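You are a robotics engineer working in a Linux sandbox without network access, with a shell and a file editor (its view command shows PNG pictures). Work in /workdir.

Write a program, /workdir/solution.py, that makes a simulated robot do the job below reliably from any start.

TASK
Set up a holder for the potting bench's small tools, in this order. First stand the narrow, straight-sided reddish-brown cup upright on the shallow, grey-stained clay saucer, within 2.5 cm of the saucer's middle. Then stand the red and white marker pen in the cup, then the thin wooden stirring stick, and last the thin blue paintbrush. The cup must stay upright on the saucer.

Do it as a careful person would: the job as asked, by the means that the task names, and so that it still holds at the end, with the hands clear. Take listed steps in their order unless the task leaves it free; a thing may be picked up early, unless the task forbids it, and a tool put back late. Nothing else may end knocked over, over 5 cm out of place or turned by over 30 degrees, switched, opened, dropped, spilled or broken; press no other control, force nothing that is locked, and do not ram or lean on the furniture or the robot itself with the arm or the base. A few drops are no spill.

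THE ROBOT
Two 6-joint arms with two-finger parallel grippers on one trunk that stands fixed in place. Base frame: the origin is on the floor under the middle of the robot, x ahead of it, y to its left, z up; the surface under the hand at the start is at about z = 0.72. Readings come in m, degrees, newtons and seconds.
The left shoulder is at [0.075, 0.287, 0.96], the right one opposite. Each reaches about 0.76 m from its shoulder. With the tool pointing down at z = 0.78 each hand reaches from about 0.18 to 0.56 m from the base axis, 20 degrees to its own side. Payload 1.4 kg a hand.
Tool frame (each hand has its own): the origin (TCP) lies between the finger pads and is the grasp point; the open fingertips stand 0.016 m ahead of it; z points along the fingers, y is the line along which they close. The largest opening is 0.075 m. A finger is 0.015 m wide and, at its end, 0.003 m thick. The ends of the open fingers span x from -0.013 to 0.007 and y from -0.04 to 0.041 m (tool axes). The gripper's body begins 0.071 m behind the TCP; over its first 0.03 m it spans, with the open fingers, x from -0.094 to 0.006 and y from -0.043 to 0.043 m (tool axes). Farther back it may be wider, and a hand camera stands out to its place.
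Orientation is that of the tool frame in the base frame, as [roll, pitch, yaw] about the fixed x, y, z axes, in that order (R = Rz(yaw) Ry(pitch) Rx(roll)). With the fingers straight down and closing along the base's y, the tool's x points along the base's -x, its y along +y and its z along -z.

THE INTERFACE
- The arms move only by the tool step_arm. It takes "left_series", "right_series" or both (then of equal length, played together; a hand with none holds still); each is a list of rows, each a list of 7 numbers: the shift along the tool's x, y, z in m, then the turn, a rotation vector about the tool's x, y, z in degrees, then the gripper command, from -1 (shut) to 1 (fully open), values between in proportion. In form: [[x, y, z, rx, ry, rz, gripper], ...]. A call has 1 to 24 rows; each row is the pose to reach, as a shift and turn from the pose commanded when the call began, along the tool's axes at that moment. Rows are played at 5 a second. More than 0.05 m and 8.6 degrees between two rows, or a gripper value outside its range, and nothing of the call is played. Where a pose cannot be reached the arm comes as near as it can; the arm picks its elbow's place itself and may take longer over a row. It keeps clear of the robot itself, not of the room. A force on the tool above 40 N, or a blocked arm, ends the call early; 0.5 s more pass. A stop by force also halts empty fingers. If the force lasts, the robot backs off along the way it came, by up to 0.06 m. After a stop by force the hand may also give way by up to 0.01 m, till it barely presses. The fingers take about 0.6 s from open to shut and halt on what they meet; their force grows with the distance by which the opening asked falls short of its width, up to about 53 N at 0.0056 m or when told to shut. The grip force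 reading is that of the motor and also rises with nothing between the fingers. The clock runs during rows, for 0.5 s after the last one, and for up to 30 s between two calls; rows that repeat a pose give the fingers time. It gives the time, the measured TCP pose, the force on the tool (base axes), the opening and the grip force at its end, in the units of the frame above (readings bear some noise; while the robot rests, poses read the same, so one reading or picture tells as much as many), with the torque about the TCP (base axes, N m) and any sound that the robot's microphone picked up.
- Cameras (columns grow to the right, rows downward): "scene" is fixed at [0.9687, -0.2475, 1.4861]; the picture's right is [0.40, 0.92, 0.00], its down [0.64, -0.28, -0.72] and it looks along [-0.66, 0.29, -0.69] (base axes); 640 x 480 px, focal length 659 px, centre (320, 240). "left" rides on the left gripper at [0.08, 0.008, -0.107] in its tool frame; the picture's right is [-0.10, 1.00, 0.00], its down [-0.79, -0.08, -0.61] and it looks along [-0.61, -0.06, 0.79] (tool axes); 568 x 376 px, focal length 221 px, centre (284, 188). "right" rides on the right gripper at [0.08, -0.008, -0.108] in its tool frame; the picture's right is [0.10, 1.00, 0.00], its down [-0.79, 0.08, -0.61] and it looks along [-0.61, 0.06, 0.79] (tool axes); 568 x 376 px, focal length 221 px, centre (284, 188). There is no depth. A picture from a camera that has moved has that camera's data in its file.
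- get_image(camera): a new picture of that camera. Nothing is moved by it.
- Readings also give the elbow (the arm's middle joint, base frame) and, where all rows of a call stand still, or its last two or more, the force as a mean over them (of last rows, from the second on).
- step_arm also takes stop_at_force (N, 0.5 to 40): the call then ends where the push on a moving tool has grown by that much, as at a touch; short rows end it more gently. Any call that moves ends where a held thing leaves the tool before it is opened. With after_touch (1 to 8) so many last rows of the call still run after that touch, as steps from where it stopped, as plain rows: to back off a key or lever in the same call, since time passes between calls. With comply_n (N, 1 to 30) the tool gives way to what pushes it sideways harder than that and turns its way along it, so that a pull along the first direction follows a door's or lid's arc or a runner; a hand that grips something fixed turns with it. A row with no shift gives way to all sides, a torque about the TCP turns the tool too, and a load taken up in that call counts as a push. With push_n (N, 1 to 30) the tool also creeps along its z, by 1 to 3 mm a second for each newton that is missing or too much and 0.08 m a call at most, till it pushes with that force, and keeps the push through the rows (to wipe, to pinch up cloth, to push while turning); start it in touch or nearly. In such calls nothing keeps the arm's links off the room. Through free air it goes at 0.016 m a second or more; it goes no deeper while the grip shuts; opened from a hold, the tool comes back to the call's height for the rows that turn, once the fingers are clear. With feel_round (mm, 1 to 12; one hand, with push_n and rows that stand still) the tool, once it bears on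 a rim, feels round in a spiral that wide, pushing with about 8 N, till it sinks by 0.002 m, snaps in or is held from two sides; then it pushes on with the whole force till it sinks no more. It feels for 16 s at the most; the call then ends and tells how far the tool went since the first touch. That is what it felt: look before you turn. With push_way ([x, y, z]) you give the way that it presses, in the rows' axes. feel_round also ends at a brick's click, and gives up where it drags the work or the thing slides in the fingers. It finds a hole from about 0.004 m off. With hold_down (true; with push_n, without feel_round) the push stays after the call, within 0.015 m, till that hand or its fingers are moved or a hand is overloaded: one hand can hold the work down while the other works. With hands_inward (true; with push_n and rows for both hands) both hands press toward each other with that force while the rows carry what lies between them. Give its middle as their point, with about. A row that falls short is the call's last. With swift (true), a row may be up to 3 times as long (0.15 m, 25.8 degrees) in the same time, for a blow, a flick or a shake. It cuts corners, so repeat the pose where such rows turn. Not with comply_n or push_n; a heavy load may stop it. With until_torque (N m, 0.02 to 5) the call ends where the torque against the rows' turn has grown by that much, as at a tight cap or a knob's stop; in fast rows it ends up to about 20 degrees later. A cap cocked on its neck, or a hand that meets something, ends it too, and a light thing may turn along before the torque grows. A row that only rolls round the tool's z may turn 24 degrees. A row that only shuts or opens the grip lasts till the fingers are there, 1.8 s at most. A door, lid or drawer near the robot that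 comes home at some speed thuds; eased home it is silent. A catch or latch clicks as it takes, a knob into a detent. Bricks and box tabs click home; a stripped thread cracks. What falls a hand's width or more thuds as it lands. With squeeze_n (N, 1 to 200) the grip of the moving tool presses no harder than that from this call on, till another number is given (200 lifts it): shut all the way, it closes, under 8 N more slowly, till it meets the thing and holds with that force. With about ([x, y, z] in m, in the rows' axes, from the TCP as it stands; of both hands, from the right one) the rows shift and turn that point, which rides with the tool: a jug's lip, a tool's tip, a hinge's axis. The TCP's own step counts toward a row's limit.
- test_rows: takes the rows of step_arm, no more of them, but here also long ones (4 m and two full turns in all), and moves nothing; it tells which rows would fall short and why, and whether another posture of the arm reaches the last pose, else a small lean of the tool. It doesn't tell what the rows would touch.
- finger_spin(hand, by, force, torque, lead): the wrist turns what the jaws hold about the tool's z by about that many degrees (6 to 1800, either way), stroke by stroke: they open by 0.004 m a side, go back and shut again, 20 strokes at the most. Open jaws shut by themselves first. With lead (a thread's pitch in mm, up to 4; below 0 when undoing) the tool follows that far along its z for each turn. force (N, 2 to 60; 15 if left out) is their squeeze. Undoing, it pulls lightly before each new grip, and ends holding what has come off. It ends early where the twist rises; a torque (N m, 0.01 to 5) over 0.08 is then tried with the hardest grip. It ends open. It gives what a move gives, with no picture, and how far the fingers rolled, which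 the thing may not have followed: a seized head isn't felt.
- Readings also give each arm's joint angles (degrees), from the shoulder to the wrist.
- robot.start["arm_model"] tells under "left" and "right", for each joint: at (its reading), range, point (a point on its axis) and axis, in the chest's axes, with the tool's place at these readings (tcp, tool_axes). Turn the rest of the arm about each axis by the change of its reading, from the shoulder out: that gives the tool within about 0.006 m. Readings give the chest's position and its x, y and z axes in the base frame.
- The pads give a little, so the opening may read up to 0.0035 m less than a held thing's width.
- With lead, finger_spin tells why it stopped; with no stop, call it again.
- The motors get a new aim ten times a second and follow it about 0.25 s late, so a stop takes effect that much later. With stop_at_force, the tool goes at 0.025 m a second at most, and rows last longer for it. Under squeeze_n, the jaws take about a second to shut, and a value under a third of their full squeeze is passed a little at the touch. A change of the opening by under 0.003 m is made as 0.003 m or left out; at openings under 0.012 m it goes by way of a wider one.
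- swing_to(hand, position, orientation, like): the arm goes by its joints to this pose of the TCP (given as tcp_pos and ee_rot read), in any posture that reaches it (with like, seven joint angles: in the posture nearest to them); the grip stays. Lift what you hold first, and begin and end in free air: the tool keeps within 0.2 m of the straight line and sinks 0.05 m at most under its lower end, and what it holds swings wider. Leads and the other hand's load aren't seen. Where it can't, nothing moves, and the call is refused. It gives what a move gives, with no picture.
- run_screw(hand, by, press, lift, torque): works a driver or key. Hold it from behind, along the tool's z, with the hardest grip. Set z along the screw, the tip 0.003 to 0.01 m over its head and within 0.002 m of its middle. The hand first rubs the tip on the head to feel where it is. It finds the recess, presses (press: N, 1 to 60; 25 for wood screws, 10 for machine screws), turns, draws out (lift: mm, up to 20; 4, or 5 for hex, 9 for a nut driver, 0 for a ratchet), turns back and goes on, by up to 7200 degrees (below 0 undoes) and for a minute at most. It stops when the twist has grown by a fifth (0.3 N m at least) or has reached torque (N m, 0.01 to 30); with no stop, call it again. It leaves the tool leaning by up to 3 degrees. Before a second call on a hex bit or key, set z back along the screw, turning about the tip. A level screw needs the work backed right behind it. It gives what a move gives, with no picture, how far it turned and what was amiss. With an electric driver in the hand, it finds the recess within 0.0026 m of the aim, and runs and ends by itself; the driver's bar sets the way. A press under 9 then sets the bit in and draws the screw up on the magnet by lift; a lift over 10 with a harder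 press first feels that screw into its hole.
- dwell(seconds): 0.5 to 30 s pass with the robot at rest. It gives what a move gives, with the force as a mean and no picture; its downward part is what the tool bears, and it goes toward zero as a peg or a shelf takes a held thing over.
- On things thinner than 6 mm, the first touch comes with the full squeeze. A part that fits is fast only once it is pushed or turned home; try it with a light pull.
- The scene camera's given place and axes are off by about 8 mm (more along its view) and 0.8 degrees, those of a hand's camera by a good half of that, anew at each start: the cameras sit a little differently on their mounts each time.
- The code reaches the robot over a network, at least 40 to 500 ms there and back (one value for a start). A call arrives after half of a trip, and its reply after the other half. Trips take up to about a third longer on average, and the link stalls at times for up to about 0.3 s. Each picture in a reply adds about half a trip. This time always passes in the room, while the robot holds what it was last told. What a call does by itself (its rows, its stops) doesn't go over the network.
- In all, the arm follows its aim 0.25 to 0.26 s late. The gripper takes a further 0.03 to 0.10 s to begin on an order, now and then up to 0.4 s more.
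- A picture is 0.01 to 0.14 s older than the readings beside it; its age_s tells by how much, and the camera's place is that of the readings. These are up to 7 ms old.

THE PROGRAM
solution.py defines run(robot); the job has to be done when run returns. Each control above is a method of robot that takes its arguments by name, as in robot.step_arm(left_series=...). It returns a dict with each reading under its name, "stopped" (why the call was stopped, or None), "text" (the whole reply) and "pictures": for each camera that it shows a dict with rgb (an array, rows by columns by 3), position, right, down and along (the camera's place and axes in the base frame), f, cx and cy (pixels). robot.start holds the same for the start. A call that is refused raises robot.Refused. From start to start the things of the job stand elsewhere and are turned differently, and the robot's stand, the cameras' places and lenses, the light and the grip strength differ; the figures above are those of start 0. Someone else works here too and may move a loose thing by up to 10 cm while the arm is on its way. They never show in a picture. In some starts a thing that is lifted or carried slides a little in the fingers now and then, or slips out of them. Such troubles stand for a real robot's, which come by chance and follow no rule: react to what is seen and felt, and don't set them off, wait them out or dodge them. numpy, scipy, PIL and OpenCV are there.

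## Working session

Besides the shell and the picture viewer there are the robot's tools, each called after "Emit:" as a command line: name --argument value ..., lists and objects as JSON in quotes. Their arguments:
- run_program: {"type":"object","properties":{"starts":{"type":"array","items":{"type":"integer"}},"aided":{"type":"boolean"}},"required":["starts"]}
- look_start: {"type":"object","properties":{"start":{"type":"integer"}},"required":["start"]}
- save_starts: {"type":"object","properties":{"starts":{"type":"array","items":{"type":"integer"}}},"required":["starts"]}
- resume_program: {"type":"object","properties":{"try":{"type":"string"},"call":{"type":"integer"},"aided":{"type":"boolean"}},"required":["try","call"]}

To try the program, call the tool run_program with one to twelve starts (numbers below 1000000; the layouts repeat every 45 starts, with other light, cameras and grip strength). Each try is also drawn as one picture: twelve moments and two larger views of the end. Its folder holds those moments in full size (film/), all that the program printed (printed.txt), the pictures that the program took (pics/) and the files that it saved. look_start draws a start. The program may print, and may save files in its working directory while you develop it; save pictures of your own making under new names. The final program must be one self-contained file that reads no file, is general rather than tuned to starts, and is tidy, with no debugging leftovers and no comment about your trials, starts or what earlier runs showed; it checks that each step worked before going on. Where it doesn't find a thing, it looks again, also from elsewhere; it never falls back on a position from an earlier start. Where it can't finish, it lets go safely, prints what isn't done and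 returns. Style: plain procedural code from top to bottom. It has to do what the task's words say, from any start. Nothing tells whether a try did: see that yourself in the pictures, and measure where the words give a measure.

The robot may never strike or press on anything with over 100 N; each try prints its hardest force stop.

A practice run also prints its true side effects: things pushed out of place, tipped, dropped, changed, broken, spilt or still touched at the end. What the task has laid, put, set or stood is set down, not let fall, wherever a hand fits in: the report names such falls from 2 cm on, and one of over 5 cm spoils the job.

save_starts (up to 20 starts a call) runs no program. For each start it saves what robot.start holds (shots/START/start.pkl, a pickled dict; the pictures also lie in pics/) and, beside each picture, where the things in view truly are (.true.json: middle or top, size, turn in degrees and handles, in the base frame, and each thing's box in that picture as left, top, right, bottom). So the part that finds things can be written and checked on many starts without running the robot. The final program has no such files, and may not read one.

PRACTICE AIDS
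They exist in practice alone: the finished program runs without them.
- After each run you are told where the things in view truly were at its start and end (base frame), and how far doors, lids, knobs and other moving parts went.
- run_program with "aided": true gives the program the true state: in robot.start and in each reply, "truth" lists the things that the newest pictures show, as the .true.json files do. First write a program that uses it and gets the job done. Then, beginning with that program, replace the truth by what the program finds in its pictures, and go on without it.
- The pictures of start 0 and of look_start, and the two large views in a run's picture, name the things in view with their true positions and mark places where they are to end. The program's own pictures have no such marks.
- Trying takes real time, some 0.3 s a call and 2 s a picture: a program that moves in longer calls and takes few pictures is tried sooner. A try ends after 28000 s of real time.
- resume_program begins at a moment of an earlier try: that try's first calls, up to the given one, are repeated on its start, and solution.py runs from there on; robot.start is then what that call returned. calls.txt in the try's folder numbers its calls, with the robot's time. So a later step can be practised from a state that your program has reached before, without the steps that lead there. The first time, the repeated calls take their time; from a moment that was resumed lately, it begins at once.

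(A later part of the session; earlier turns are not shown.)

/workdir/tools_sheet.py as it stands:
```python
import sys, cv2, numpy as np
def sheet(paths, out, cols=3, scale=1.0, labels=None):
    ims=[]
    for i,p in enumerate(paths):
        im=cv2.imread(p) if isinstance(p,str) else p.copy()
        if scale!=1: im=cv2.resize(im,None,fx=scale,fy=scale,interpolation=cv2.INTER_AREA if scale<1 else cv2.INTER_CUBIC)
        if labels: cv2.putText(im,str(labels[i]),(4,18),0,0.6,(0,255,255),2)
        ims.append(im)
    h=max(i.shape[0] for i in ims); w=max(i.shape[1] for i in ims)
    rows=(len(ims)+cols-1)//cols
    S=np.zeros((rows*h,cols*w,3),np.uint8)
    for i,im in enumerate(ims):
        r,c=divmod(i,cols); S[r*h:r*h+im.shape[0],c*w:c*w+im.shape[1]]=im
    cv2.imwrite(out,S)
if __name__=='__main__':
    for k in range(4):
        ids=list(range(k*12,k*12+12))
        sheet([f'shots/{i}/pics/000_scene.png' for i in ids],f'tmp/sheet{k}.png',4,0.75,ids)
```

```bash
cd /workdir; ls -R runs/004_start0; cat runs/004_start0/calls.txt; grep -v '^right_\|^chest' runs/004_start0/printed.txt | cut -c1-700 | head -120
```

```text
runs/004_start0:
calls.txt
film
film.png
pics
printed.txt
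solution.py

runs/004_start0/film:
00_0s.png
01_0s.png
02_5s.png
03_5s.png
04_5s.png
05_5s.png
06_9s.png
07_9s.png
08_9s.png
09_9s.png
10_9s.png
11_9s.png

runs/004_start0/pics:
000_left.json
000_left.png
000_right.json
000_right.png
000_scene.json
000_scene.png
004_left.json
004_left.png
009_scene.json
009_scene.png
1 1.1 s step_arm
2 2.8 s step_arm
3 3.2 s test_rows
4 3.6 s get_image
5 5.0 s swing_to
6 6.9 s dwell
7 8.4 s step_arm
8 8.8 s get_image
['Refused', 'start']
1.0005221366882324
time: 1.1
left_tcp_pos: [0.261, 0.078, 0.9915]
left_ee_rot: [-179.7, -0.1, 179.9]
left_wrist_force: [0.5, 0.4, -0.9]
left_mean force: [-0.02, 0.18, 0.0]
left_torque: [0.0, -0.02, -0.02]
left_grip_width: 0.0749
left_grasp_force: 0.0
left_joint angles: [42.0, 12.7, 0.0, 87.8, 79.3, 89.7, 42.0]
left_elbow: [0.118, 0.2481, 1.2181]
left joints allow a turn about the tool's z of: [170.0, -70.0]
dict_keys(['stopped', 'text', 'time', 'left_tcp_pos', 'left_ee_rot', 'left_wrist_force', 'left_mean force', 'left_torque', 'left_grip_width', 'left_grasp_force', 'left_joint angles', 'left_elbow', 'right_tcp_pos', 'right_ee_rot', 'right_wrist_force', 'right_mean force', 'right_torque', 'right_grip_width', 'right_grasp_force', 'right_joint angles', 'right_elbow', "left joints allow a turn about the tool's z of", 'chest position', 'chest axes', 'truth', 'pictures']) <class 'dict'> []
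1.4675469398498535
time: 2.8
left_tcp_pos: [0.261, 0.0765, 0.9145]
left_ee_rot: [-179.3, 0.3, 179.9]
left_wrist_force: [0.3, -0.1, 2.3]
left_torque: [0.08, 0.07, -0.01]
left_grip_width: 0.0749
left_grasp_force: 0.1
left_joint angles: [42.2, 14.0, 0.0, 103.7, 61.5, 89.7, 42.1]
left_elbow: [0.1221, 0.244, 1.2161]
left joints allow a turn about the tool's z of: [170.0, -70.0]
[]
0.401935338973999
{'stopped': None, 'text': 'left hand would fall short: row 2, 3, 4, 5 (row 2: joint 4 at its end (1 is at the shoulder); short by 0.005 m and 0.0 degrees; no clear posture reaches the last pose from here)', 'left hand would fall short': 'row 2, 3, 4, 5 (row 2: joint 4 at its end (1 is at the shoulder); short by 0.005 m and 0.0 degrees; no clear posture reaches the last pose from here)', 'truth': [{'name': 'stick cup', 'centre': [0.54, -0.199, 0.76], 'size': [0.06, 0.058, 0.08], 'yaw': -60.0, 'tilt': 0, 'foot_top_z': [0.72, 0.8]}, {'name': 'clay saucer', 'centre': [0.546, 0.054, 0.73], 'size': [0.14, 0.136, 0.02], 'yaw': 152.0, 'tilt': 0, 'foot_top_z': [0.72, 0.74]}, {'name': 'marker pen', 'c
0.7864711284637451
taken dict_keys(['stopped', 'text', 'taken', 'truth', 'pictures'])
1.400240421295166
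time: 5.0
left_tcp_pos: [0.3489, 0.0989, 0.9025]
left_ee_rot: [-179.6, 0.5, -180.0]
left_wrist_force: [-6.5, 5.0, -1.4]
left_torque: [-0.1, -0.05, -0.01]
left_grip_width: 0.0749
left_grasp_force: 0.0
left_joint angles: [31.1, 27.0, 0.0, 88.8, 63.7, 89.9, 31.1]
left_elbow: [0.1801, 0.2281, 1.1951]
1.9182829856872559
time: 6.9
left_tcp_pos: [0.3497, 0.0994, 0.9025]
left_ee_rot: [-179.7, 0.5, -179.9]
left_wrist_force: [-3.1, 2.5, -1.3]
left_mean force: [-3.62, 2.28, -0.59]
left_torque: [-0.02, -0.02, 0.02]
left_grip_width: 0.0749
left_grasp_force: 0.0
left_joint angles: [31.0, 27.0, 0.0, 88.7, 63.7, 90.0, 31.1]
left_elbow: [0.1801, 0.2281, 1.1951]
1.3461933135986328
time: 8.4
left_tcp_pos: [0.3499, 0.0999, 0.9024]
left_ee_rot: [-179.6, 0.5, -180.0]
left_wrist_force: [-4.3, 1.6, -0.7]
left_mean force: [-3.23, 1.72, -0.33]
left_torque: [-0.03, -0.02, 0.01]
left_grip_width: 0.0
left_grasp_force: 39.9
left_joint angles: [30.9, 27.0, 0.0, 88.7, 63.7, 89.9, 30.9]
left_elbow: [0.1801, 0.2281, 1.1951]
left joints allow a turn about the tool's z of: [150.0, -90.0]
right joints allow a turn about the tool's z of: [170.0, -80.0]
[]
1.007418155670166
taken dict_keys(['stopped', 'text', 'taken', 'truth', 'pictures']) [{'name': 'stick cup', 'centre': [0.54, -0.199, 0.76], 'size': [0.06, 0.058, 0.08], 'yaw': -60.0, 'tilt': 0, 'foot_top_z': [0.72, 0.8]}, {'name': 'clay saucer', 'centre': [0.546, 0.054, 0.73], 'size': [0.14, 0.136, 0.02], 'yaw': 152.0, 'tilt': 0, 'foot_top_z': [0.72, 0.74]}, {'name': 'marker pen', 'centre': [0.396, -0.107, 0.729], 'size': [0.135, 0.02, 0.018], 'yaw': -98.0, 'tilt': 0, 'foot_top_z': [0.72, 0.738]}, {'name': 'stirring stick', 'centre': [0.579, 0.17, 0.724], 'size': [0.008, 0.008, 0.181], 'yaw': -135.0, 'tilt': 90, 'foot_top_z': [0.72, 0.728]}, {'name': 'art brush',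 'centre': [0.264, -0.019, 0.725], 'size': [0.2
```

View /workdir/runs/004_start0/film.png

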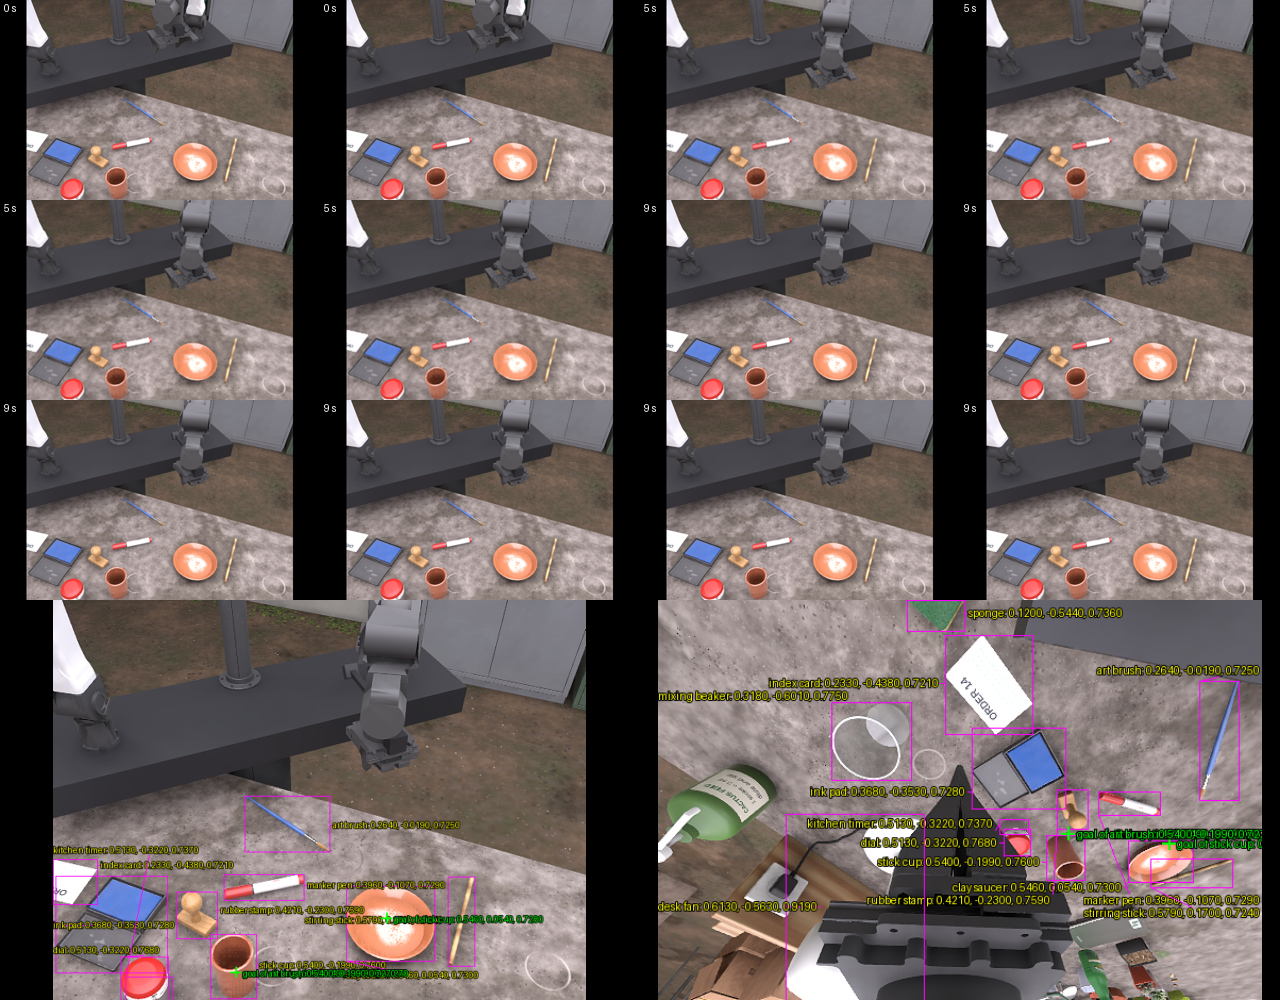

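```bash
cd /workdir; mkdir -p dev; cat > dev/geom.py <<'E'
import pickle, numpy as np
for i in [0,1,2,3,37]:
    s=pickle.load(open(f'/workdir/shots/{i}/start.pkl','rb'))
    for h in ['left','right']:
        m=s['arm_model'][h]; P=np.array(m['point']); A=np.array(m['axis']); q=np.array(m['at']); R=np.array(m['tool_axes']); t=np.array(m['tcp'])
        rad=P[4]-P[0]; rad[2]=0; rad/=np.linalg.norm(rad)
        lat=np.cross([0,0,1],rad)
        def pl(p): d=p-P[0]; return np.array([d@rad,d@lat,p[2]])
        u=pl(P[3])-pl(P[1]); f=pl(P[4])-pl(P[3])
        # wrist point: closest point of axes 5 and 6
        M=np.stack([A[5],-A[6]],1); x=np.linalg.lstsq(M,P[6]-P[5],rcond=None)[0]; W=P[5]+x[0]*A[5]; W2=P[6]+x[1]*A[6]
        print(i,h,'sh',pl(P[1]).round(4),'L1',np.linalg.norm(u).round(4),round(np.degrees(np.arctan2(u[0],u[2]))-q[1],2),'L2',np.linalg.norm(f).round(4),round(np.degrees(np.arctan2(f[0],f[2]))-q[1]-q[3],2),'W-J4',(pl(W)-pl(P[4])).round(4),np.linalg.norm(W-W2).round(4),'tcp',(R@(t-W)).round(4),'ax6',(R@A[6]).round(3),'ax5',round(A[5]@rad,2))
E
python3 dev/geom.py; python3 - <<'E'
import json,pickle,numpy as np
for i in [0,1,5,37]:
    s=pickle.load(open(f'/workdir/shots/{i}/start.pkl','rb'))
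    c=s['pictures']['scene']
    t=[t for t in json.load(open(f'/workdir/shots/{i}/pics/000_scene.true.json'))['things'] if t['name']=='stirring stick'][0]
    for dy in (0,90):
        a=np.radians(t['yaw']+dy); out=[]
        for sg in (-1,1):
            p=np.array(t['centre'])+sg*0.09*np.array([np.cos(a),np.sin(a),0])-c['position']
            out.append((round(320+c['f']*(p@c['right'])/(p@c['along'])),round(240+c['f']*(p@c['down'])/(p@c['along']))))
        print(i,dy,out,t['box'])
E
```

```text
0 left sh [ 0.02 -0.    0.  ] L1 0.264 0.01 L2 0.2523 -13.76 W-J4 [ 0.0002  0.     -0.074 ] 0.0 tcp [ 0.044  -0.      0.1663] ax6 [ 0.  0. -1.] ax5 1.0
0 right sh [ 0.02 -0.    0.  ] L1 0.264 0.0 L2 0.2522 -13.78 W-J4 [ 0.0003 -0.     -0.074 ] 0.0 tcp [ 0.044  -0.      0.1664] ax6 [ 0. -0.  1.] ax5 -1.0
1 left sh [ 0.0199 -0.      0.    ] L1 0.264 0.02 L2 0.2522 -13.77 W-J4 [ 0.0003  0.0001 -0.074 ] 0.0001 tcp [ 0.0439 -0.      0.1663] ax6 [ 0. -0. -1.] ax5 1.0
1 right sh [0.02   0.0001 0.    ] L1 0.264 0.0 L2 0.2522 -13.76 W-J4 [ 0.0001 -0.0001 -0.074 ] 0.0 tcp [4.400e-02 1.000e-04 1.664e-01] ax6 [-0.  0.  1.] ax5 -1.0
2 left sh [ 0.02   -0.0001  0.    ] L1 0.264 -0.01 L2 0.2522 -13.76 W-J4 [ 0.0006  0.     -0.074 ] 0.0 tcp [ 0.044  -0.      0.1663] ax6 [ 0. -0. -1.] ax5 1.0
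2 right sh [0.02 0.   0.  ] L1 0.264 -0.0 L2 0.2523 -13.77 W-J4 [ 0.0004 -0.0001 -0.074 ] 0.0 tcp [ 0.044  -0.      0.1663] ax6 [-0. -0.  1.] ax5 -1.0
3 left sh [ 0.02 -0.    0.  ] L1 0.264 0.0 L2 0.2523 -13.77 W-J4 [ 0.0012 -0.     -0.074 ] 0.0001 tcp [4.400e-02 1.000e-04 1.663e-01] ax6 [ 0. -0. -1.] ax5 1.0
3 right sh [0.02   0.0001 0.    ] L1 0.2641 0.01 L2 0.2522 -13.76 W-J4 [ 0.    -0.    -0.074] 0.0 tcp [0.044  0.     0.1663] ax6 [ 0. -0.  1.] ax5 -1.0
37 left sh [ 0.02 -0.    0.  ] L1 0.264 0.0 L2 0.2522 -13.76 W-J4 [ 0.0051  0.     -0.0738] 0.0 tcp [ 4.400e-02 -1.000e-04  1.663e-01] ax6 [ 0.  0. -1.] ax5 1.0
37 right sh [ 0.02 -0.    0.  ] L1 0.264 0.01 L2 0.2523 -13.75 W-J4 [ 0.0002 -0.0001 -0.074 ] 0.0 tcp [4.400e-02 1.000e-04 1.663e-01] ax6 [-0.  0.  1.] ax5 -1.0
0 0 [(553, 395), (423, 354)] [474, 332, 506, 439]
0 90 [(498, 326), (472, 429)] [474, 332, 506, 439]
1 0 [(344, 198), (317, 251)] [292, 203, 373, 224]
1 90 [(292, 214), (372, 233)] [292, 203, 373, 224]
5 0 [(510, 429), (401, 355)] [428, 353, 496, 448]
5 90 [(483, 348), (419, 437)] [428, 353, 496, 448]
37 0 [(267, 461), (331, 347)] [243, 364, 362, 431]
37 90 [(359, 432), (244, 372)] [243, 364, 362, 431]
```

```bash
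cd /workdir; cat > dev/kin.py <<'E'
import numpy as np
from scipy.spatial.transform import Rotation as Rot
UP=np.array([0.,0.,1.])
BASE={'left':np.array([0.06,0.3,0.96]),'right':np.array([0.06,-0.3,0.96])}
SH,L1,L2,KINK,L3=0.02,0.264,0.2522,np.radians(13.76),0.074
WRIST=np.array([0.044,0,0.1663])
LO=np.radians([-148,-88,2,-88,-88,-118]); HI=np.radians([148,118,175,88,88,118])
def dot(a,b): return np.sum(a*b,-1)
def ik(hand,p,R):
    w=p-R@WRIST-BASE[hand]
    q1=np.arctan2(w[...,1],w[...,0]); c,s=np.cos(q1),np.sin(q1)
    rad=np.stack([c,s,0*c],-1); lat=np.stack([-s,c,0*c],-1)
    x,z=R[...,0],R[...,2]
    q5=np.arcsin(np.clip(dot(z,lat),-1,1))
    psi=np.arctan2(dot(z,rad),z[...,2])%(2*np.pi)
    x0=np.cos(psi)[...,None]*rad-np.sin(psi)[...,None]*UP
    q6=np.arctan2(dot(x,np.cross(z,x0)),dot(x,x0))
    r=dot(w,rad)-SH-L3*np.sin(psi); h=w[...,2]-L3*np.cos(psi)
    d=np.hypot(r,h)
    cb=(d*d-L1*L1-L2*L2)/(2*L1*L2)
    bend=np.arccos(np.clip(cb,-1,1))
    q2=np.arctan2(r,h)-np.arctan2(L2*np.sin(bend),L1+L2*np.cos(bend))
    q3=bend+KINK
    q=np.stack([q1,q2,q3,psi-q2-q3,q5,q6],-1)
    m=np.minimum(q-LO,HI-q).min(-1)
    return q,np.degrees(m),L1+L2-d
def fk(hand,q):
    q=np.asarray(q,float); q1,q2,q3,q4,q5,q6=[q[...,i,None] for i in range(6)]
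    c,s=np.cos(q1),np.sin(q1)
    rad=np.concatenate([c,s,0*c],-1); lat=np.concatenate([-s,c,0*c],-1)
    d=lambda a:np.sin(a)*rad+np.cos(a)*UP
    sh=BASE[hand]+SH*rad; el=sh+L1*d(q2); j4=el+L2*d(q2+q3-KINK)
    psi=q2+q3+q4; w=j4+L3*d(psi)
    z=np.cos(q5)*d(psi)+np.sin(q5)*lat
    x0=np.cos(psi)*rad-np.sin(psi)*UP
    x=np.cos(q6)*x0+np.sin(q6)*np.cross(z,x0)
    R=np.stack([x,np.cross(z,x),z],-1)
    return w+R@WRIST,R,np.stack([sh,el,j4,w],-2)
def eul(e): return Rot.from_euler('xyz',e,degrees=True).as_matrix()
def tool(az,pitch,roll=0):
    """azimuth of the hand, lean forward from straight down, turn about own z (deg)"""
    return (Rot.from_euler('z',az,degrees=True)*Rot.from_euler('y',180-pitch,degrees=True)*Rot.from_euler('z',roll,degrees=True)).as_matrix()
if __name__=='__main__':
    import pickle
    for i in [0,1,37]:
        s=pickle.load(open(f'/workdir/shots/{i}/start.pkl','rb'))
        for h in BASE:
            p=np.array(s[h+'_tcp_pos']);R=eul(s[h+'_ee_rot'])
            q,m,sl=ik(h,p,R); p2,R2,_=fk(h,q)
            print(np.degrees(q).round(1),s[h+'_joint angles'],abs(p2-p).max(),abs(R2-R).max())
    print(tool(0,0).round(2),tool(0,60).round(2))
E
python3 dev/kin.py
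cat > dev/truth.py <<'E'
import json,numpy as np
def truth(i):
    T={}
    for c in ['scene','left','right']:
        for t in json.load(open(f'/workdir/shots/{i}/pics/000_{c}.true.json'))['things']:
            T.setdefault(t['name'],t)
    return T
def axis(t):
    a=np.radians(t['yaw']+(90 if t['name']=='stirring stick' else 0)); return np.array([np.cos(a),np.sin(a),0])
E
cat > dev/reach1.py <<'E'
import sys; sys.path.insert(0,'/workdir/dev')
from kin import *; from truth import *
for i in range(45):
    T=truth(i); c=np.array(T['stick cup']['centre']); s=np.array(T['clay saucer']['centre'])
    o=f'{i:2d} '
    for h in BASE:
        for nm,p in (('cup',c),('sau',s)):
            d=p-BASE[h]; az=np.degrees(np.arctan2(d[1],d[0])); best=None
            for al in range(0,95,2):
                q,m,sl=ik(h,np.array([p[0],p[1],0.785]),tool(az,al))
                if m>2 and sl>0.004: best=al;break
            o+=f'| {h[0]} {nm} r={np.hypot(*d[:2]):.3f} {str(best):4s}'
    print(o)
E
python3 dev/reach1.py
```

```text
[-42.1  12.8  87.8  79.3  -0.3 -42. ] [42.1, 12.7, 0.0, 87.8, 79.3, 89.7, 42.0] 3.3306690738754696e-16 2.220446049250313e-16
[-38.2   4.7  91.9  83.1  -0.5 -38.1] [-38.3, 4.6, 0.0, 92.0, 83.1, 90.5, -38.2] 0.0 2.220446049250313e-16
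[33.2  5.2 89.9 84.6  0.6 33.1] [-33.2, 5.2, 0.0, 89.9, 84.6, 90.6, -33.2] 5.551115123125783e-17 1.1102230246251565e-16
[31.8 17.  82.5 80.4  0.4 31.7] [31.8, 17.0, 0.0, 82.5, 80.4, 89.5, 31.7] 1.6653345369377348e-16 4.601354020028481e-16
[-51.2  31.8  60.2  84.   -0.4 -51. ] [51.2, 31.8, 0.0, 60.1, 84.1, 89.5, 51.0] 1.1102230246251565e-16 3.3306690738754696e-16
[-59.3   2.3  99.9  77.6  -0.5 -59.2] [-59.3, 2.4, 0.0, 99.9, 77.7, 90.5, -59.2] 1.1102230246251565e-16 1.1535911115245767e-16
[[-1.  0.  0.]
 [ 0.  1.  0.]
 [-0.  0. -1.]] [[-0.5   0.    0.87]
 [ 0.    1.    0.  ]
 [-0.87  0.   -0.5 ]]
 0 | l cup r=0.692 52  | l sau r=0.545 16  | r cup r=0.491 2   | r sau r=0.601 28  
 1 | l cup r=0.547 16  | l sau r=0.519 10  | r cup r=0.738 70  | r sau r=0.422 0   
 2 | l cup r=0.670 46  | l sau r=0.625 34  | r cup r=0.494 4   | r sau r=0.612 32  
 3 | l cup r=0.636 36  | l sau r=0.490 2   | r cup r=0.638 38  | r sau r=0.674 46  
 4 | l cup r=0.738 70  | l sau r=0.529 12  | r cup r=0.643 38  | r sau r=0.591 26  
 5 | l cup r=0.654 42  | l sau r=0.454 0   | r cup r=0.659 44  | r sau r=0.523 10  
 6 | l cup r=0.675 48  | l sau r=0.483 0   | r cup r=0.456 0   | r sau r=0.572 22  
 7 | l cup r=0.804 None| l sau r=0.594 26  | r cup r=0.555 18  | r sau r=0.517 10  
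 8 | l cup r=0.732 66  | l sau r=0.471 0   | r cup r=0.644 38  | r sau r=0.563 20  
 9 | l cup r=0.705 56  | l sau r=0.530 12  | r cup r=0.594 26  | r sau r=0.495 4   
10 | l cup r=0.761 None| l sau r=0.533 12  | r cup r=0.524 10  | r sau r=0.493 4   
11 | l cup r=0.633 36  | l sau r=0.518 10  | r cup r=0.443 0   | r sau r=0.535 14  
12 | l cup r=0.750 78  | l sau r=0.483 0   | r cup r=0.665 44  | r sau r=0.661 44  
13 | l cup r=0.714 60  | l sau r=0.501 6   | r cup r=0.703 56  | r sau r=0.601 28  
14 | l cup r=0.740 70  | l sau r=0.518 10  | r cup r=0.579 24  | r sau r=0.503 6   
15 | l cup r=0.772 None| l sau r=0.537 14  | r cup r=0.601 28  | r sau r=0.574 22  
16 | l cup r=0.777 None| l sau r=0.535 14  | r cup r=0.678 48  | r sau r=0.594 26  
17 | l cup r=0.487 2   | l sau r=0.575 22  | r cup r=0.696 54  | r sau r=0.546 16  
18 | l cup r=0.640 38  | l sau r=0.487 2   | r cup r=0.494 4   | r sau r=0.593 26  
19 | l cup r=0.719 62  | l sau r=0.572 22  | r cup r=0.697 54  | r sau r=0.517 10  
20 | l cup r=0.735 68  | l sau r=0.577 22  | r cup r=0.700 54  | r sau r=0.604 30  
21 | l cup r=0.778 None| l sau r=0.578 24  | r cup r=0.539 14  | r sau r=0.497 4   
22 | l cup r=0.644 40  | l sau r=0.499 4   | r cup r=0.541 14  | r sau r=0.580 24  
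23 | l cup r=0.700 54  | l sau r=0.525 10  | r cup r=0.724 64  | r sau r=0.544 16  
24 | l cup r=0.682 50  | l sau r=0.535 14  | r cup r=0.672 46  | r sau r=0.621 34  
25 | l cup r=0.676 48  | l sau r=0.550 16  | r cup r=0.463 0   | r sau r=0.565 20  
26 | l cup r=0.802 None| l sau r=0.600 28  | r cup r=0.678 48  | r sau r=0.610 30  
27 | l cup r=0.608 30  | l sau r=0.443 0   | r cup r=0.431 0   | r sau r=0.621 34  
28 | l cup r=0.773 None| l sau r=0.593 26  | r cup r=0.563 20  | r sau r=0.586 24  
29 | l cup r=0.678 48  | l sau r=0.539 14  | r cup r=0.592 26  | r sau r=0.638 38  
30 | l cup r=0.770 None| l sau r=0.508 6   | r cup r=0.638 38  | r sau r=0.591 26  
31 | l cup r=0.717 60  | l sau r=0.501 6   | r cup r=0.560 18  | r sau r=0.532 12  
32 | l cup r=0.709 58  | l sau r=0.421 0   | r cup r=0.510 8   | r sau r=0.584 24  
33 | l cup r=0.783 None| l sau r=0.585 24  | r cup r=0.676 48  | r sau r=0.522 10  
34 | l cup r=0.708 58  | l sau r=0.551 16  | r cup r=0.704 56  | r sau r=0.613 32  
35 | l cup r=0.747 76  | l sau r=0.537 14  | r cup r=0.558 18  | r sau r=0.583 24  
36 | l cup r=0.738 70  | l sau r=0.563 20  | r cup r=0.556 18  | r sau r=0.560 20  
37 | l cup r=0.960 None| l sau r=0.704 56  | r cup r=0.511 8   | r sau r=0.403 0   
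38 | l cup r=0.721 62  | l sau r=0.543 16  | r cup r=0.647 40  | r sau r=0.557 18  
39 | l cup r=0.756 None| l sau r=0.599 28  | r cup r=0.652 40  | r sau r=0.674 48  
40 | l cup r=0.716 60  | l sau r=0.529 12  | r cup r=0.586 26  | r sau r=0.520 10  
41 | l cup r=0.719 62  | l sau r=0.469 0   | r cup r=0.670 46  | r sau r=0.604 30  
42 | l cup r=0.753 80  | l sau r=0.552 18  | r cup r=0.650 40  | r sau r=0.576 22  
43 | l cup r=0.728 66  | l sau r=0.531 12  | r cup r=0.598 28  | r sau r=0.611 30  
44 | l cup r=0.786 None| l sau r=0.556 18  | r cup r=0.668 46  | r sau r=0.557 18  
```

```bash
cd /workdir; cat > dev/mot.py <<'E'
import pickle
CMD={}; GRIP={'left':1.,'right':1.}; LAST={}; LOG=[]
def rd(h): return np.array(LAST[h+'_tcp_pos']),eul(LAST[h+'_ee_rot'])
def rv(R): return Rot.from_matrix(R).as_rotvec(degrees=True)
def init(robot):
    LAST.update(robot.start)
    for h in BASE:
        p,R=rd(h); R=tool(0,0)
        LAST.update(robot.swing_to(hand=h,position=list(p),orientation=[180,0,180])); CMD[h]=(p,R)
def play(robot,h,poses,**kw):
    for k in range(0,len(poses),24):
        p0,R0=CMD[h]
        rows=[[*(R0.T@(p-p0)),*rv(R0.T@R),GRIP[h]] for p,R in poses[k:k+24]]
        r=robot.step_arm(**{h+'_series':[[float(v) for v in row] for row in rows]},**kw); LAST.update(r)
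        CMD[h]=poses[k:k+24][-1]
        if r['stopped']: print('STOP',r['stopped']); return r
    return r
def jmove(robot,h,p,R,step=0.035,ang=7):
    q0=ik(h,*CMD[h])[0]; q1,m,sl=ik(h,np.array(p),R)
    if m<0 or sl<0: print('unreachable',h,p,m,sl); return False
    P,RR,_=fk(h,q0+np.linspace(0,1,101)[:,None]*(q1-q0))
    dl=np.maximum(np.linalg.norm(np.diff(P,axis=0),axis=1)/step,np.linalg.norm(rv(RR[:-1].transpose(0,2,1)@RR[1:]),axis=1)/ang)
    n=max(1,int(np.ceil(dl.max()*100)))
    P,RR,_=fk(h,q0+np.linspace(0,1,n+1)[1:,None]*(q1-q0))
    play(robot,h,list(zip(P,RR))+[(P[-1],RR[-1])]*2); return True
def grip(robot,h,g,**kw):
    GRIP[h]=g; return play(robot,h,[CMD[h]]*2,**kw)
def snap(robot,cams,tag=''):
    e={'tag':tag,'read':{k:v for k,v in LAST.items() if k not in('pictures','text')},'cmd':dict(CMD),'pics':{}}
    for c in cams: e['pics'][c]=robot.get_image(camera=c)['pictures'][c]
    LOG.append(e)
def err(h):
    p,R=rd(h); return ((p-CMD[h][0])*1000).round(1),rv(R@CMD[h][1].T).round(1),LAST[h+'_wrist_force']
def azim(h,p): d=np.array(p)-BASE[h]; return np.degrees(np.arctan2(d[1],d[0]))
E
cat > dev/exp1.py <<'E'
def run(robot):
    init(robot)
    snap(robot,['scene','left','right'],'start')
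    h='left'
    seq=[([0.36,0.05,0.90],0,0,0),([0.36,0.05,0.80],0,0,0),([0.36,0.05,0.77],0,0,60),([0.36,0.05,0.77],0,0,-60),([0.36,0.05,0.77],0,0,-100),([0.36,0.05,0.77],0,0,100),
         ([0.30,0.0,0.78],0,-15,0),([0.42,0.10,0.80],0,20,0),([0.55,0.1,0.85],0,40,0),([0.55,0.1,0.90],0,60,0),([0.55,0.1,0.92],0,80,0),([0.55,0.1,0.92],0,60,90),([0.55,0.1,0.92],0,60,-90),
         ([0.50,0.1,0.92],60,60,0),([0.50,0.1,0.92],-50,60,0),([0.45,0.1,0.92],-80,60,180),([0.45,0.1,0.92],0,20,0),([0.36,0.05,0.80],0,0,0),([0.3,0.3,0.95],0,0,0)]
    for p,da,al,ro in seq:
        if jmove(robot,h,p,tool(azim(h,p)+da,al,ro)):
            print(h,p,da,al,ro,*err(h)); snap(robot,['left','scene'],str((h,p,da,al,ro)))
    h='right'
    seq=[([0.36,-0.1,0.90],0,0,0),([0.33,-0.1,0.80],0,0,0),([0.33,-0.1,0.78],0,0,60),([0.33,-0.1,0.78],0,0,-60),([0.33,-0.05,0.78],0,-10,0),([0.42,-0.05,0.85],0,20,0),([0.6,-0.1,0.88],0,50,0),([0.55,0.0,0.92],0,80,0),([0.42,-0.05,0.9],0,20,0)]
    for p,da,al,ro in seq:
        if jmove(robot,h,p,tool(azim(h,p)+da,al,ro)):
            print(h,p,da,al,ro,*err(h)); snap(robot,['right','scene'],str((h,p,da,al,ro)))
    pickle.dump(LOG,open('log.pkl','wb'))
E
cat > dev/mk.sh <<'E'
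#!/bin/bash
cd /workdir; (sed '/^if __name__/,$d' dev/kin.py; cat dev/mot.py; cat dev/$1) > solution.py
E
chmod +x dev/mk.sh; dev/mk.sh exp1.py
```

```text
(no output)
```

Emit:
run_program --starts '[0]'

```text
start 0: the program ran to its end; ended at 137 s after 92 calls; force stops 0; side effects: none; picture: runs/005_start0/film.png
truly, at the start (base frame, m): stick cup middle [0.54, -0.199, 0.76], turned -60.0 degrees; clay saucer middle [0.546, 0.054, 0.73], turned 152.0 degrees; marker pen middle [0.396, -0.107, 0.729], turned -98.0 degrees; stirring stick middle [0.579, 0.17, 0.724], turned -135.0 degrees; art brush middle [0.264, -0.019, 0.725], turned 25.0 degrees; mixing beaker middle [0.318, -0.601, 0.775], turned -135.0 degrees; index card middle [0.233, -0.438, 0.721], turned -128.0 degrees; sponge middle [0.12, -0.544, 0.736]; ink pad middle [0.368, -0.353, 0.728], turned -135.0 degrees; desk fan vanes middle [0.634, -0.527, 0.985], turned to 0.0 degrees (shut 0.0, open 180.0); dial middle [0.513, -0.322, 0.768], turned to 0.0 degrees (shut 0.0, open 355.0); rubber stamp middle [0.421, -0.23, 0.759], turned -144.0 degrees; kitchen timer middle [0.513, -0.322, 0.737], turned -135.0 degrees; desk fan middle [0.613, -0.563, 0.919], turned 149.0 degrees
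truly, at the end (base frame, m): stick cup middle [0.54, -0.199, 0.76], turned -60.0 degrees; clay saucer middle [0.546, 0.054, 0.73], turned 152.0 degrees; marker pen middle [0.396, -0.107, 0.729], turned -98.0 degrees; stirring stick middle [0.579, 0.17, 0.724], turned -135.0 degrees; art brush middle [0.264, -0.019, 0.725], turned 25.0 degrees; rubber stamp middle [0.421, -0.23, 0.759], turned -144.0 degrees; dial middle [0.513, -0.322, 0.768], turned to 0.0 degrees (shut 0.0, open 355.0); kitchen timer middle [0.513, -0.322, 0.737], turned -135.0 degrees; ink pad middle [0.368, -0.353, 0.728], turned -135.0 degrees
truly, parts that move: desk fan vanes turns from 0 (shut) to 180 (open) degrees: 0 at the start, 0 to 0 on the way, 0 at the end; dial turns from 0 (shut) to 355 (open) degrees: 0 at the start, 0 to 0 on the way, 0 at the end; bench scale tare button slides from 0 (shut) to 2 (open) mm: -0 at the start, -0 to -0 on the way, -0 at the end; thermostat dial turns from 0 (shut) to 180 (open) degrees: 0 at the start, 0 to 0 on the way, 0 at the end; printer power key slides from 0 (shut) to 4 (open) mm: -0 at the start, -0 to -0 on the way, -0 at the end; printer print key slides from 0 (shut) to 4 (open) mm: -0 at the start, -0 to -0 on the way, -0 at the end
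left [0.36, 0.05, 0.9] 0 0 0 [-3.1  0.2  4.2] [0.1 0.1 0.2] [-4.7, 3.8, -0.3]
left [0.36, 0.05, 0.8] 0 0 0 [ 0.  -2.4  4.6] [-0.4 -0.5  0.2] [0.8, -1.0, 1.9]
left [0.36, 0.05, 0.77] 0 0 60 [0.7 0.8 3.1] [-0.1 -0.1  0.6] [1.0, -0.6, 0.5]
left [0.36, 0.05, 0.77] 0 0 -60 [-0.2 -0.7  1. ] [-0.1 -0.1 -0.5] [1.3, -1.4, 1.1]
left [0.36, 0.05, 0.77] 0 0 -100 [-3.7  0.  -3.5] [ 0.5  0.6 -0.5] [1.3, -1.9, -0.8]
left [0.36, 0.05, 0.77] 0 0 100 [-0.8  2.7 -2.1] [0.3 0.3 0.7] [1.7, 0.0, -0.6]
left [0.3, 0.0, 0.78] 0 -15 0 [2.7 0.6 3.5] [-0.3 -0.2  0. ] [-7.8, 9.1, 1.6]
left [0.42, 0.1, 0.8] 0 20 0 [ 0.5 -1.7 -2.7] [ 0.3  0.6 -0. ] [3.9, -1.7, 0.1]
left [0.55, 0.1, 0.85] 0 40 0 [-2.8 -0.5  3.1] [ 0.1  0.2 -0.1] [-4.4, 0.5, 0.8]
left [0.55, 0.1, 0.9] 0 60 0 [ 0.1 -1.9 -4.3] [ 0.2  0.7 -0.1] [4.3, -3.3, -1.1]
left [0.55, 0.1, 0.92] 0 80 0 [ 1.2 -1.6  1.9] [-0.2 -0.1 -0.2] [0.8, -1.8, 0.3]
left [0.55, 0.1, 0.92] 0 60 90 [-2.1  2.1 -8.8] [0.2 0.9 0.1] [2.0, -0.2, -2.6]
left [0.55, 0.1, 0.92] 0 60 -90 [-1.6 -1.7 -7.2] [ 0.7  0.7 -0.1] [-0.6, -0.9, -1.5]
left [0.5, 0.1, 0.92] 60 60 0 [0.5 0.1 2.4] [-0.7 -0.   0.2] [-2.5, 3.6, -0.6]
left [0.5, 0.1, 0.92] -50 60 0 [-0.9 -0.9 -5.4] [0.2 1.  0.1] [3.3, -0.8, -0.9]
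left [0.45, 0.1, 0.92] -80 60 180 [-1.5 -1.2  1.3] [ 0.4 -0.8 -0.5] [-1.6, -0.3, 0.9]
left [0.45, 0.1, 0.92] 0 20 0 [-0.2  0.3 -3.9] [0.1 1.  0.6] [4.7, -1.1, 0.7]
left [0.36, 0.05, 0.8] 0 0 0 [ 3.7 -0.9  3.9] [-0.6 -0.7  0.3] [0.4, 0.0, 1.3]
left [0.3, 0.3, 0.95] 0 0 0 [ 3.6 -1.8 -1. ] [ 0.2 -0.1 -0.2] [3.9, 0.2, 0.0]
right [0.36, -0.1, 0.9] 0 0 0 [-1.5 -1.1  2.5] [0.2 0.2 0.2] [-3.9, -2.6, -0.2]
right [0.33, -0.1, 0.8] 0 0 0 [3.3 1.2 4.4] [ 0.4 -0.4 -0.3] [1.1, -0.4, 1.5]
right [0.33, -0.1, 0.78] 0 0 60 [-2.2 -0.1 -2.7] [-0.2  0.4  0.4] [5.3, 3.5, -3.5]
right [0.33, -0.1, 0.78] 0 0 -60 [-1.2 -0.9 -2.1] [-0.1  0.4 -0.1] [0.4, -0.3, -0.9]
right [0.33, -0.05, 0.78] 0 -10 0 [ 1.1 -0.6  2.1] [ 0.5 -0.5  0.4] [-4.0, -4.1, 0.7]
right [0.42, -0.05, 0.85] 0 20 0 [-0.7  0.8 -5. ] [-0.6  0.7  0.3] [4.2, 3.2, -0.4]
right [0.6, -0.1, 0.88] 0 50 0 [-3.7 -0.1  2.5] [-0.  -0.1  0.2] [-4.6, -0.5, 1.8]
right [0.55, 0.0, 0.92] 0 80 0 [  0.2  -1.1 -10. ] [-0.3  0.9 -0.1] [3.7, 1.7, -1.7]
right [0.42, -0.05, 0.9] 0 20 0 [-2.5 -2.6 -8.5] [-0.6  0.9  0.1] [0.9, -0.5, -2.5]
```

```bash
cd /workdir; ls runs/005_start0; python3 - <<'E'
import pickle,cv2,numpy as np
from tools_sheet import sheet
L=pickle.load(open('runs/005_start0/log.pkl','rb'))
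ims=[];lab=[]
for i in [2,3,4,5,6,10,11,12,13,14,15,16]:
    e=L[i]; ims.append(e['pics']['scene']['rgb'][:,:,::-1].copy()); lab.append(f"{i} {e['tag']}")
sheet(ims,'tmp/a.png',4,0.8,lab)
ims=[];lab=[]
for i in [2,3,4,5,7,8,9,10,11,12,14,16]:
    e=L[i]; ims.append(e['pics']['left']['rgb'][:,:,::-1].copy()); lab.append(f"{i} {e['tag']}")
sheet(ims,'tmp/b.png',3,1,lab)
E
```

```text
calls.txt
film
film.png
log.pkl
pics
printed.txt
solution.py
```

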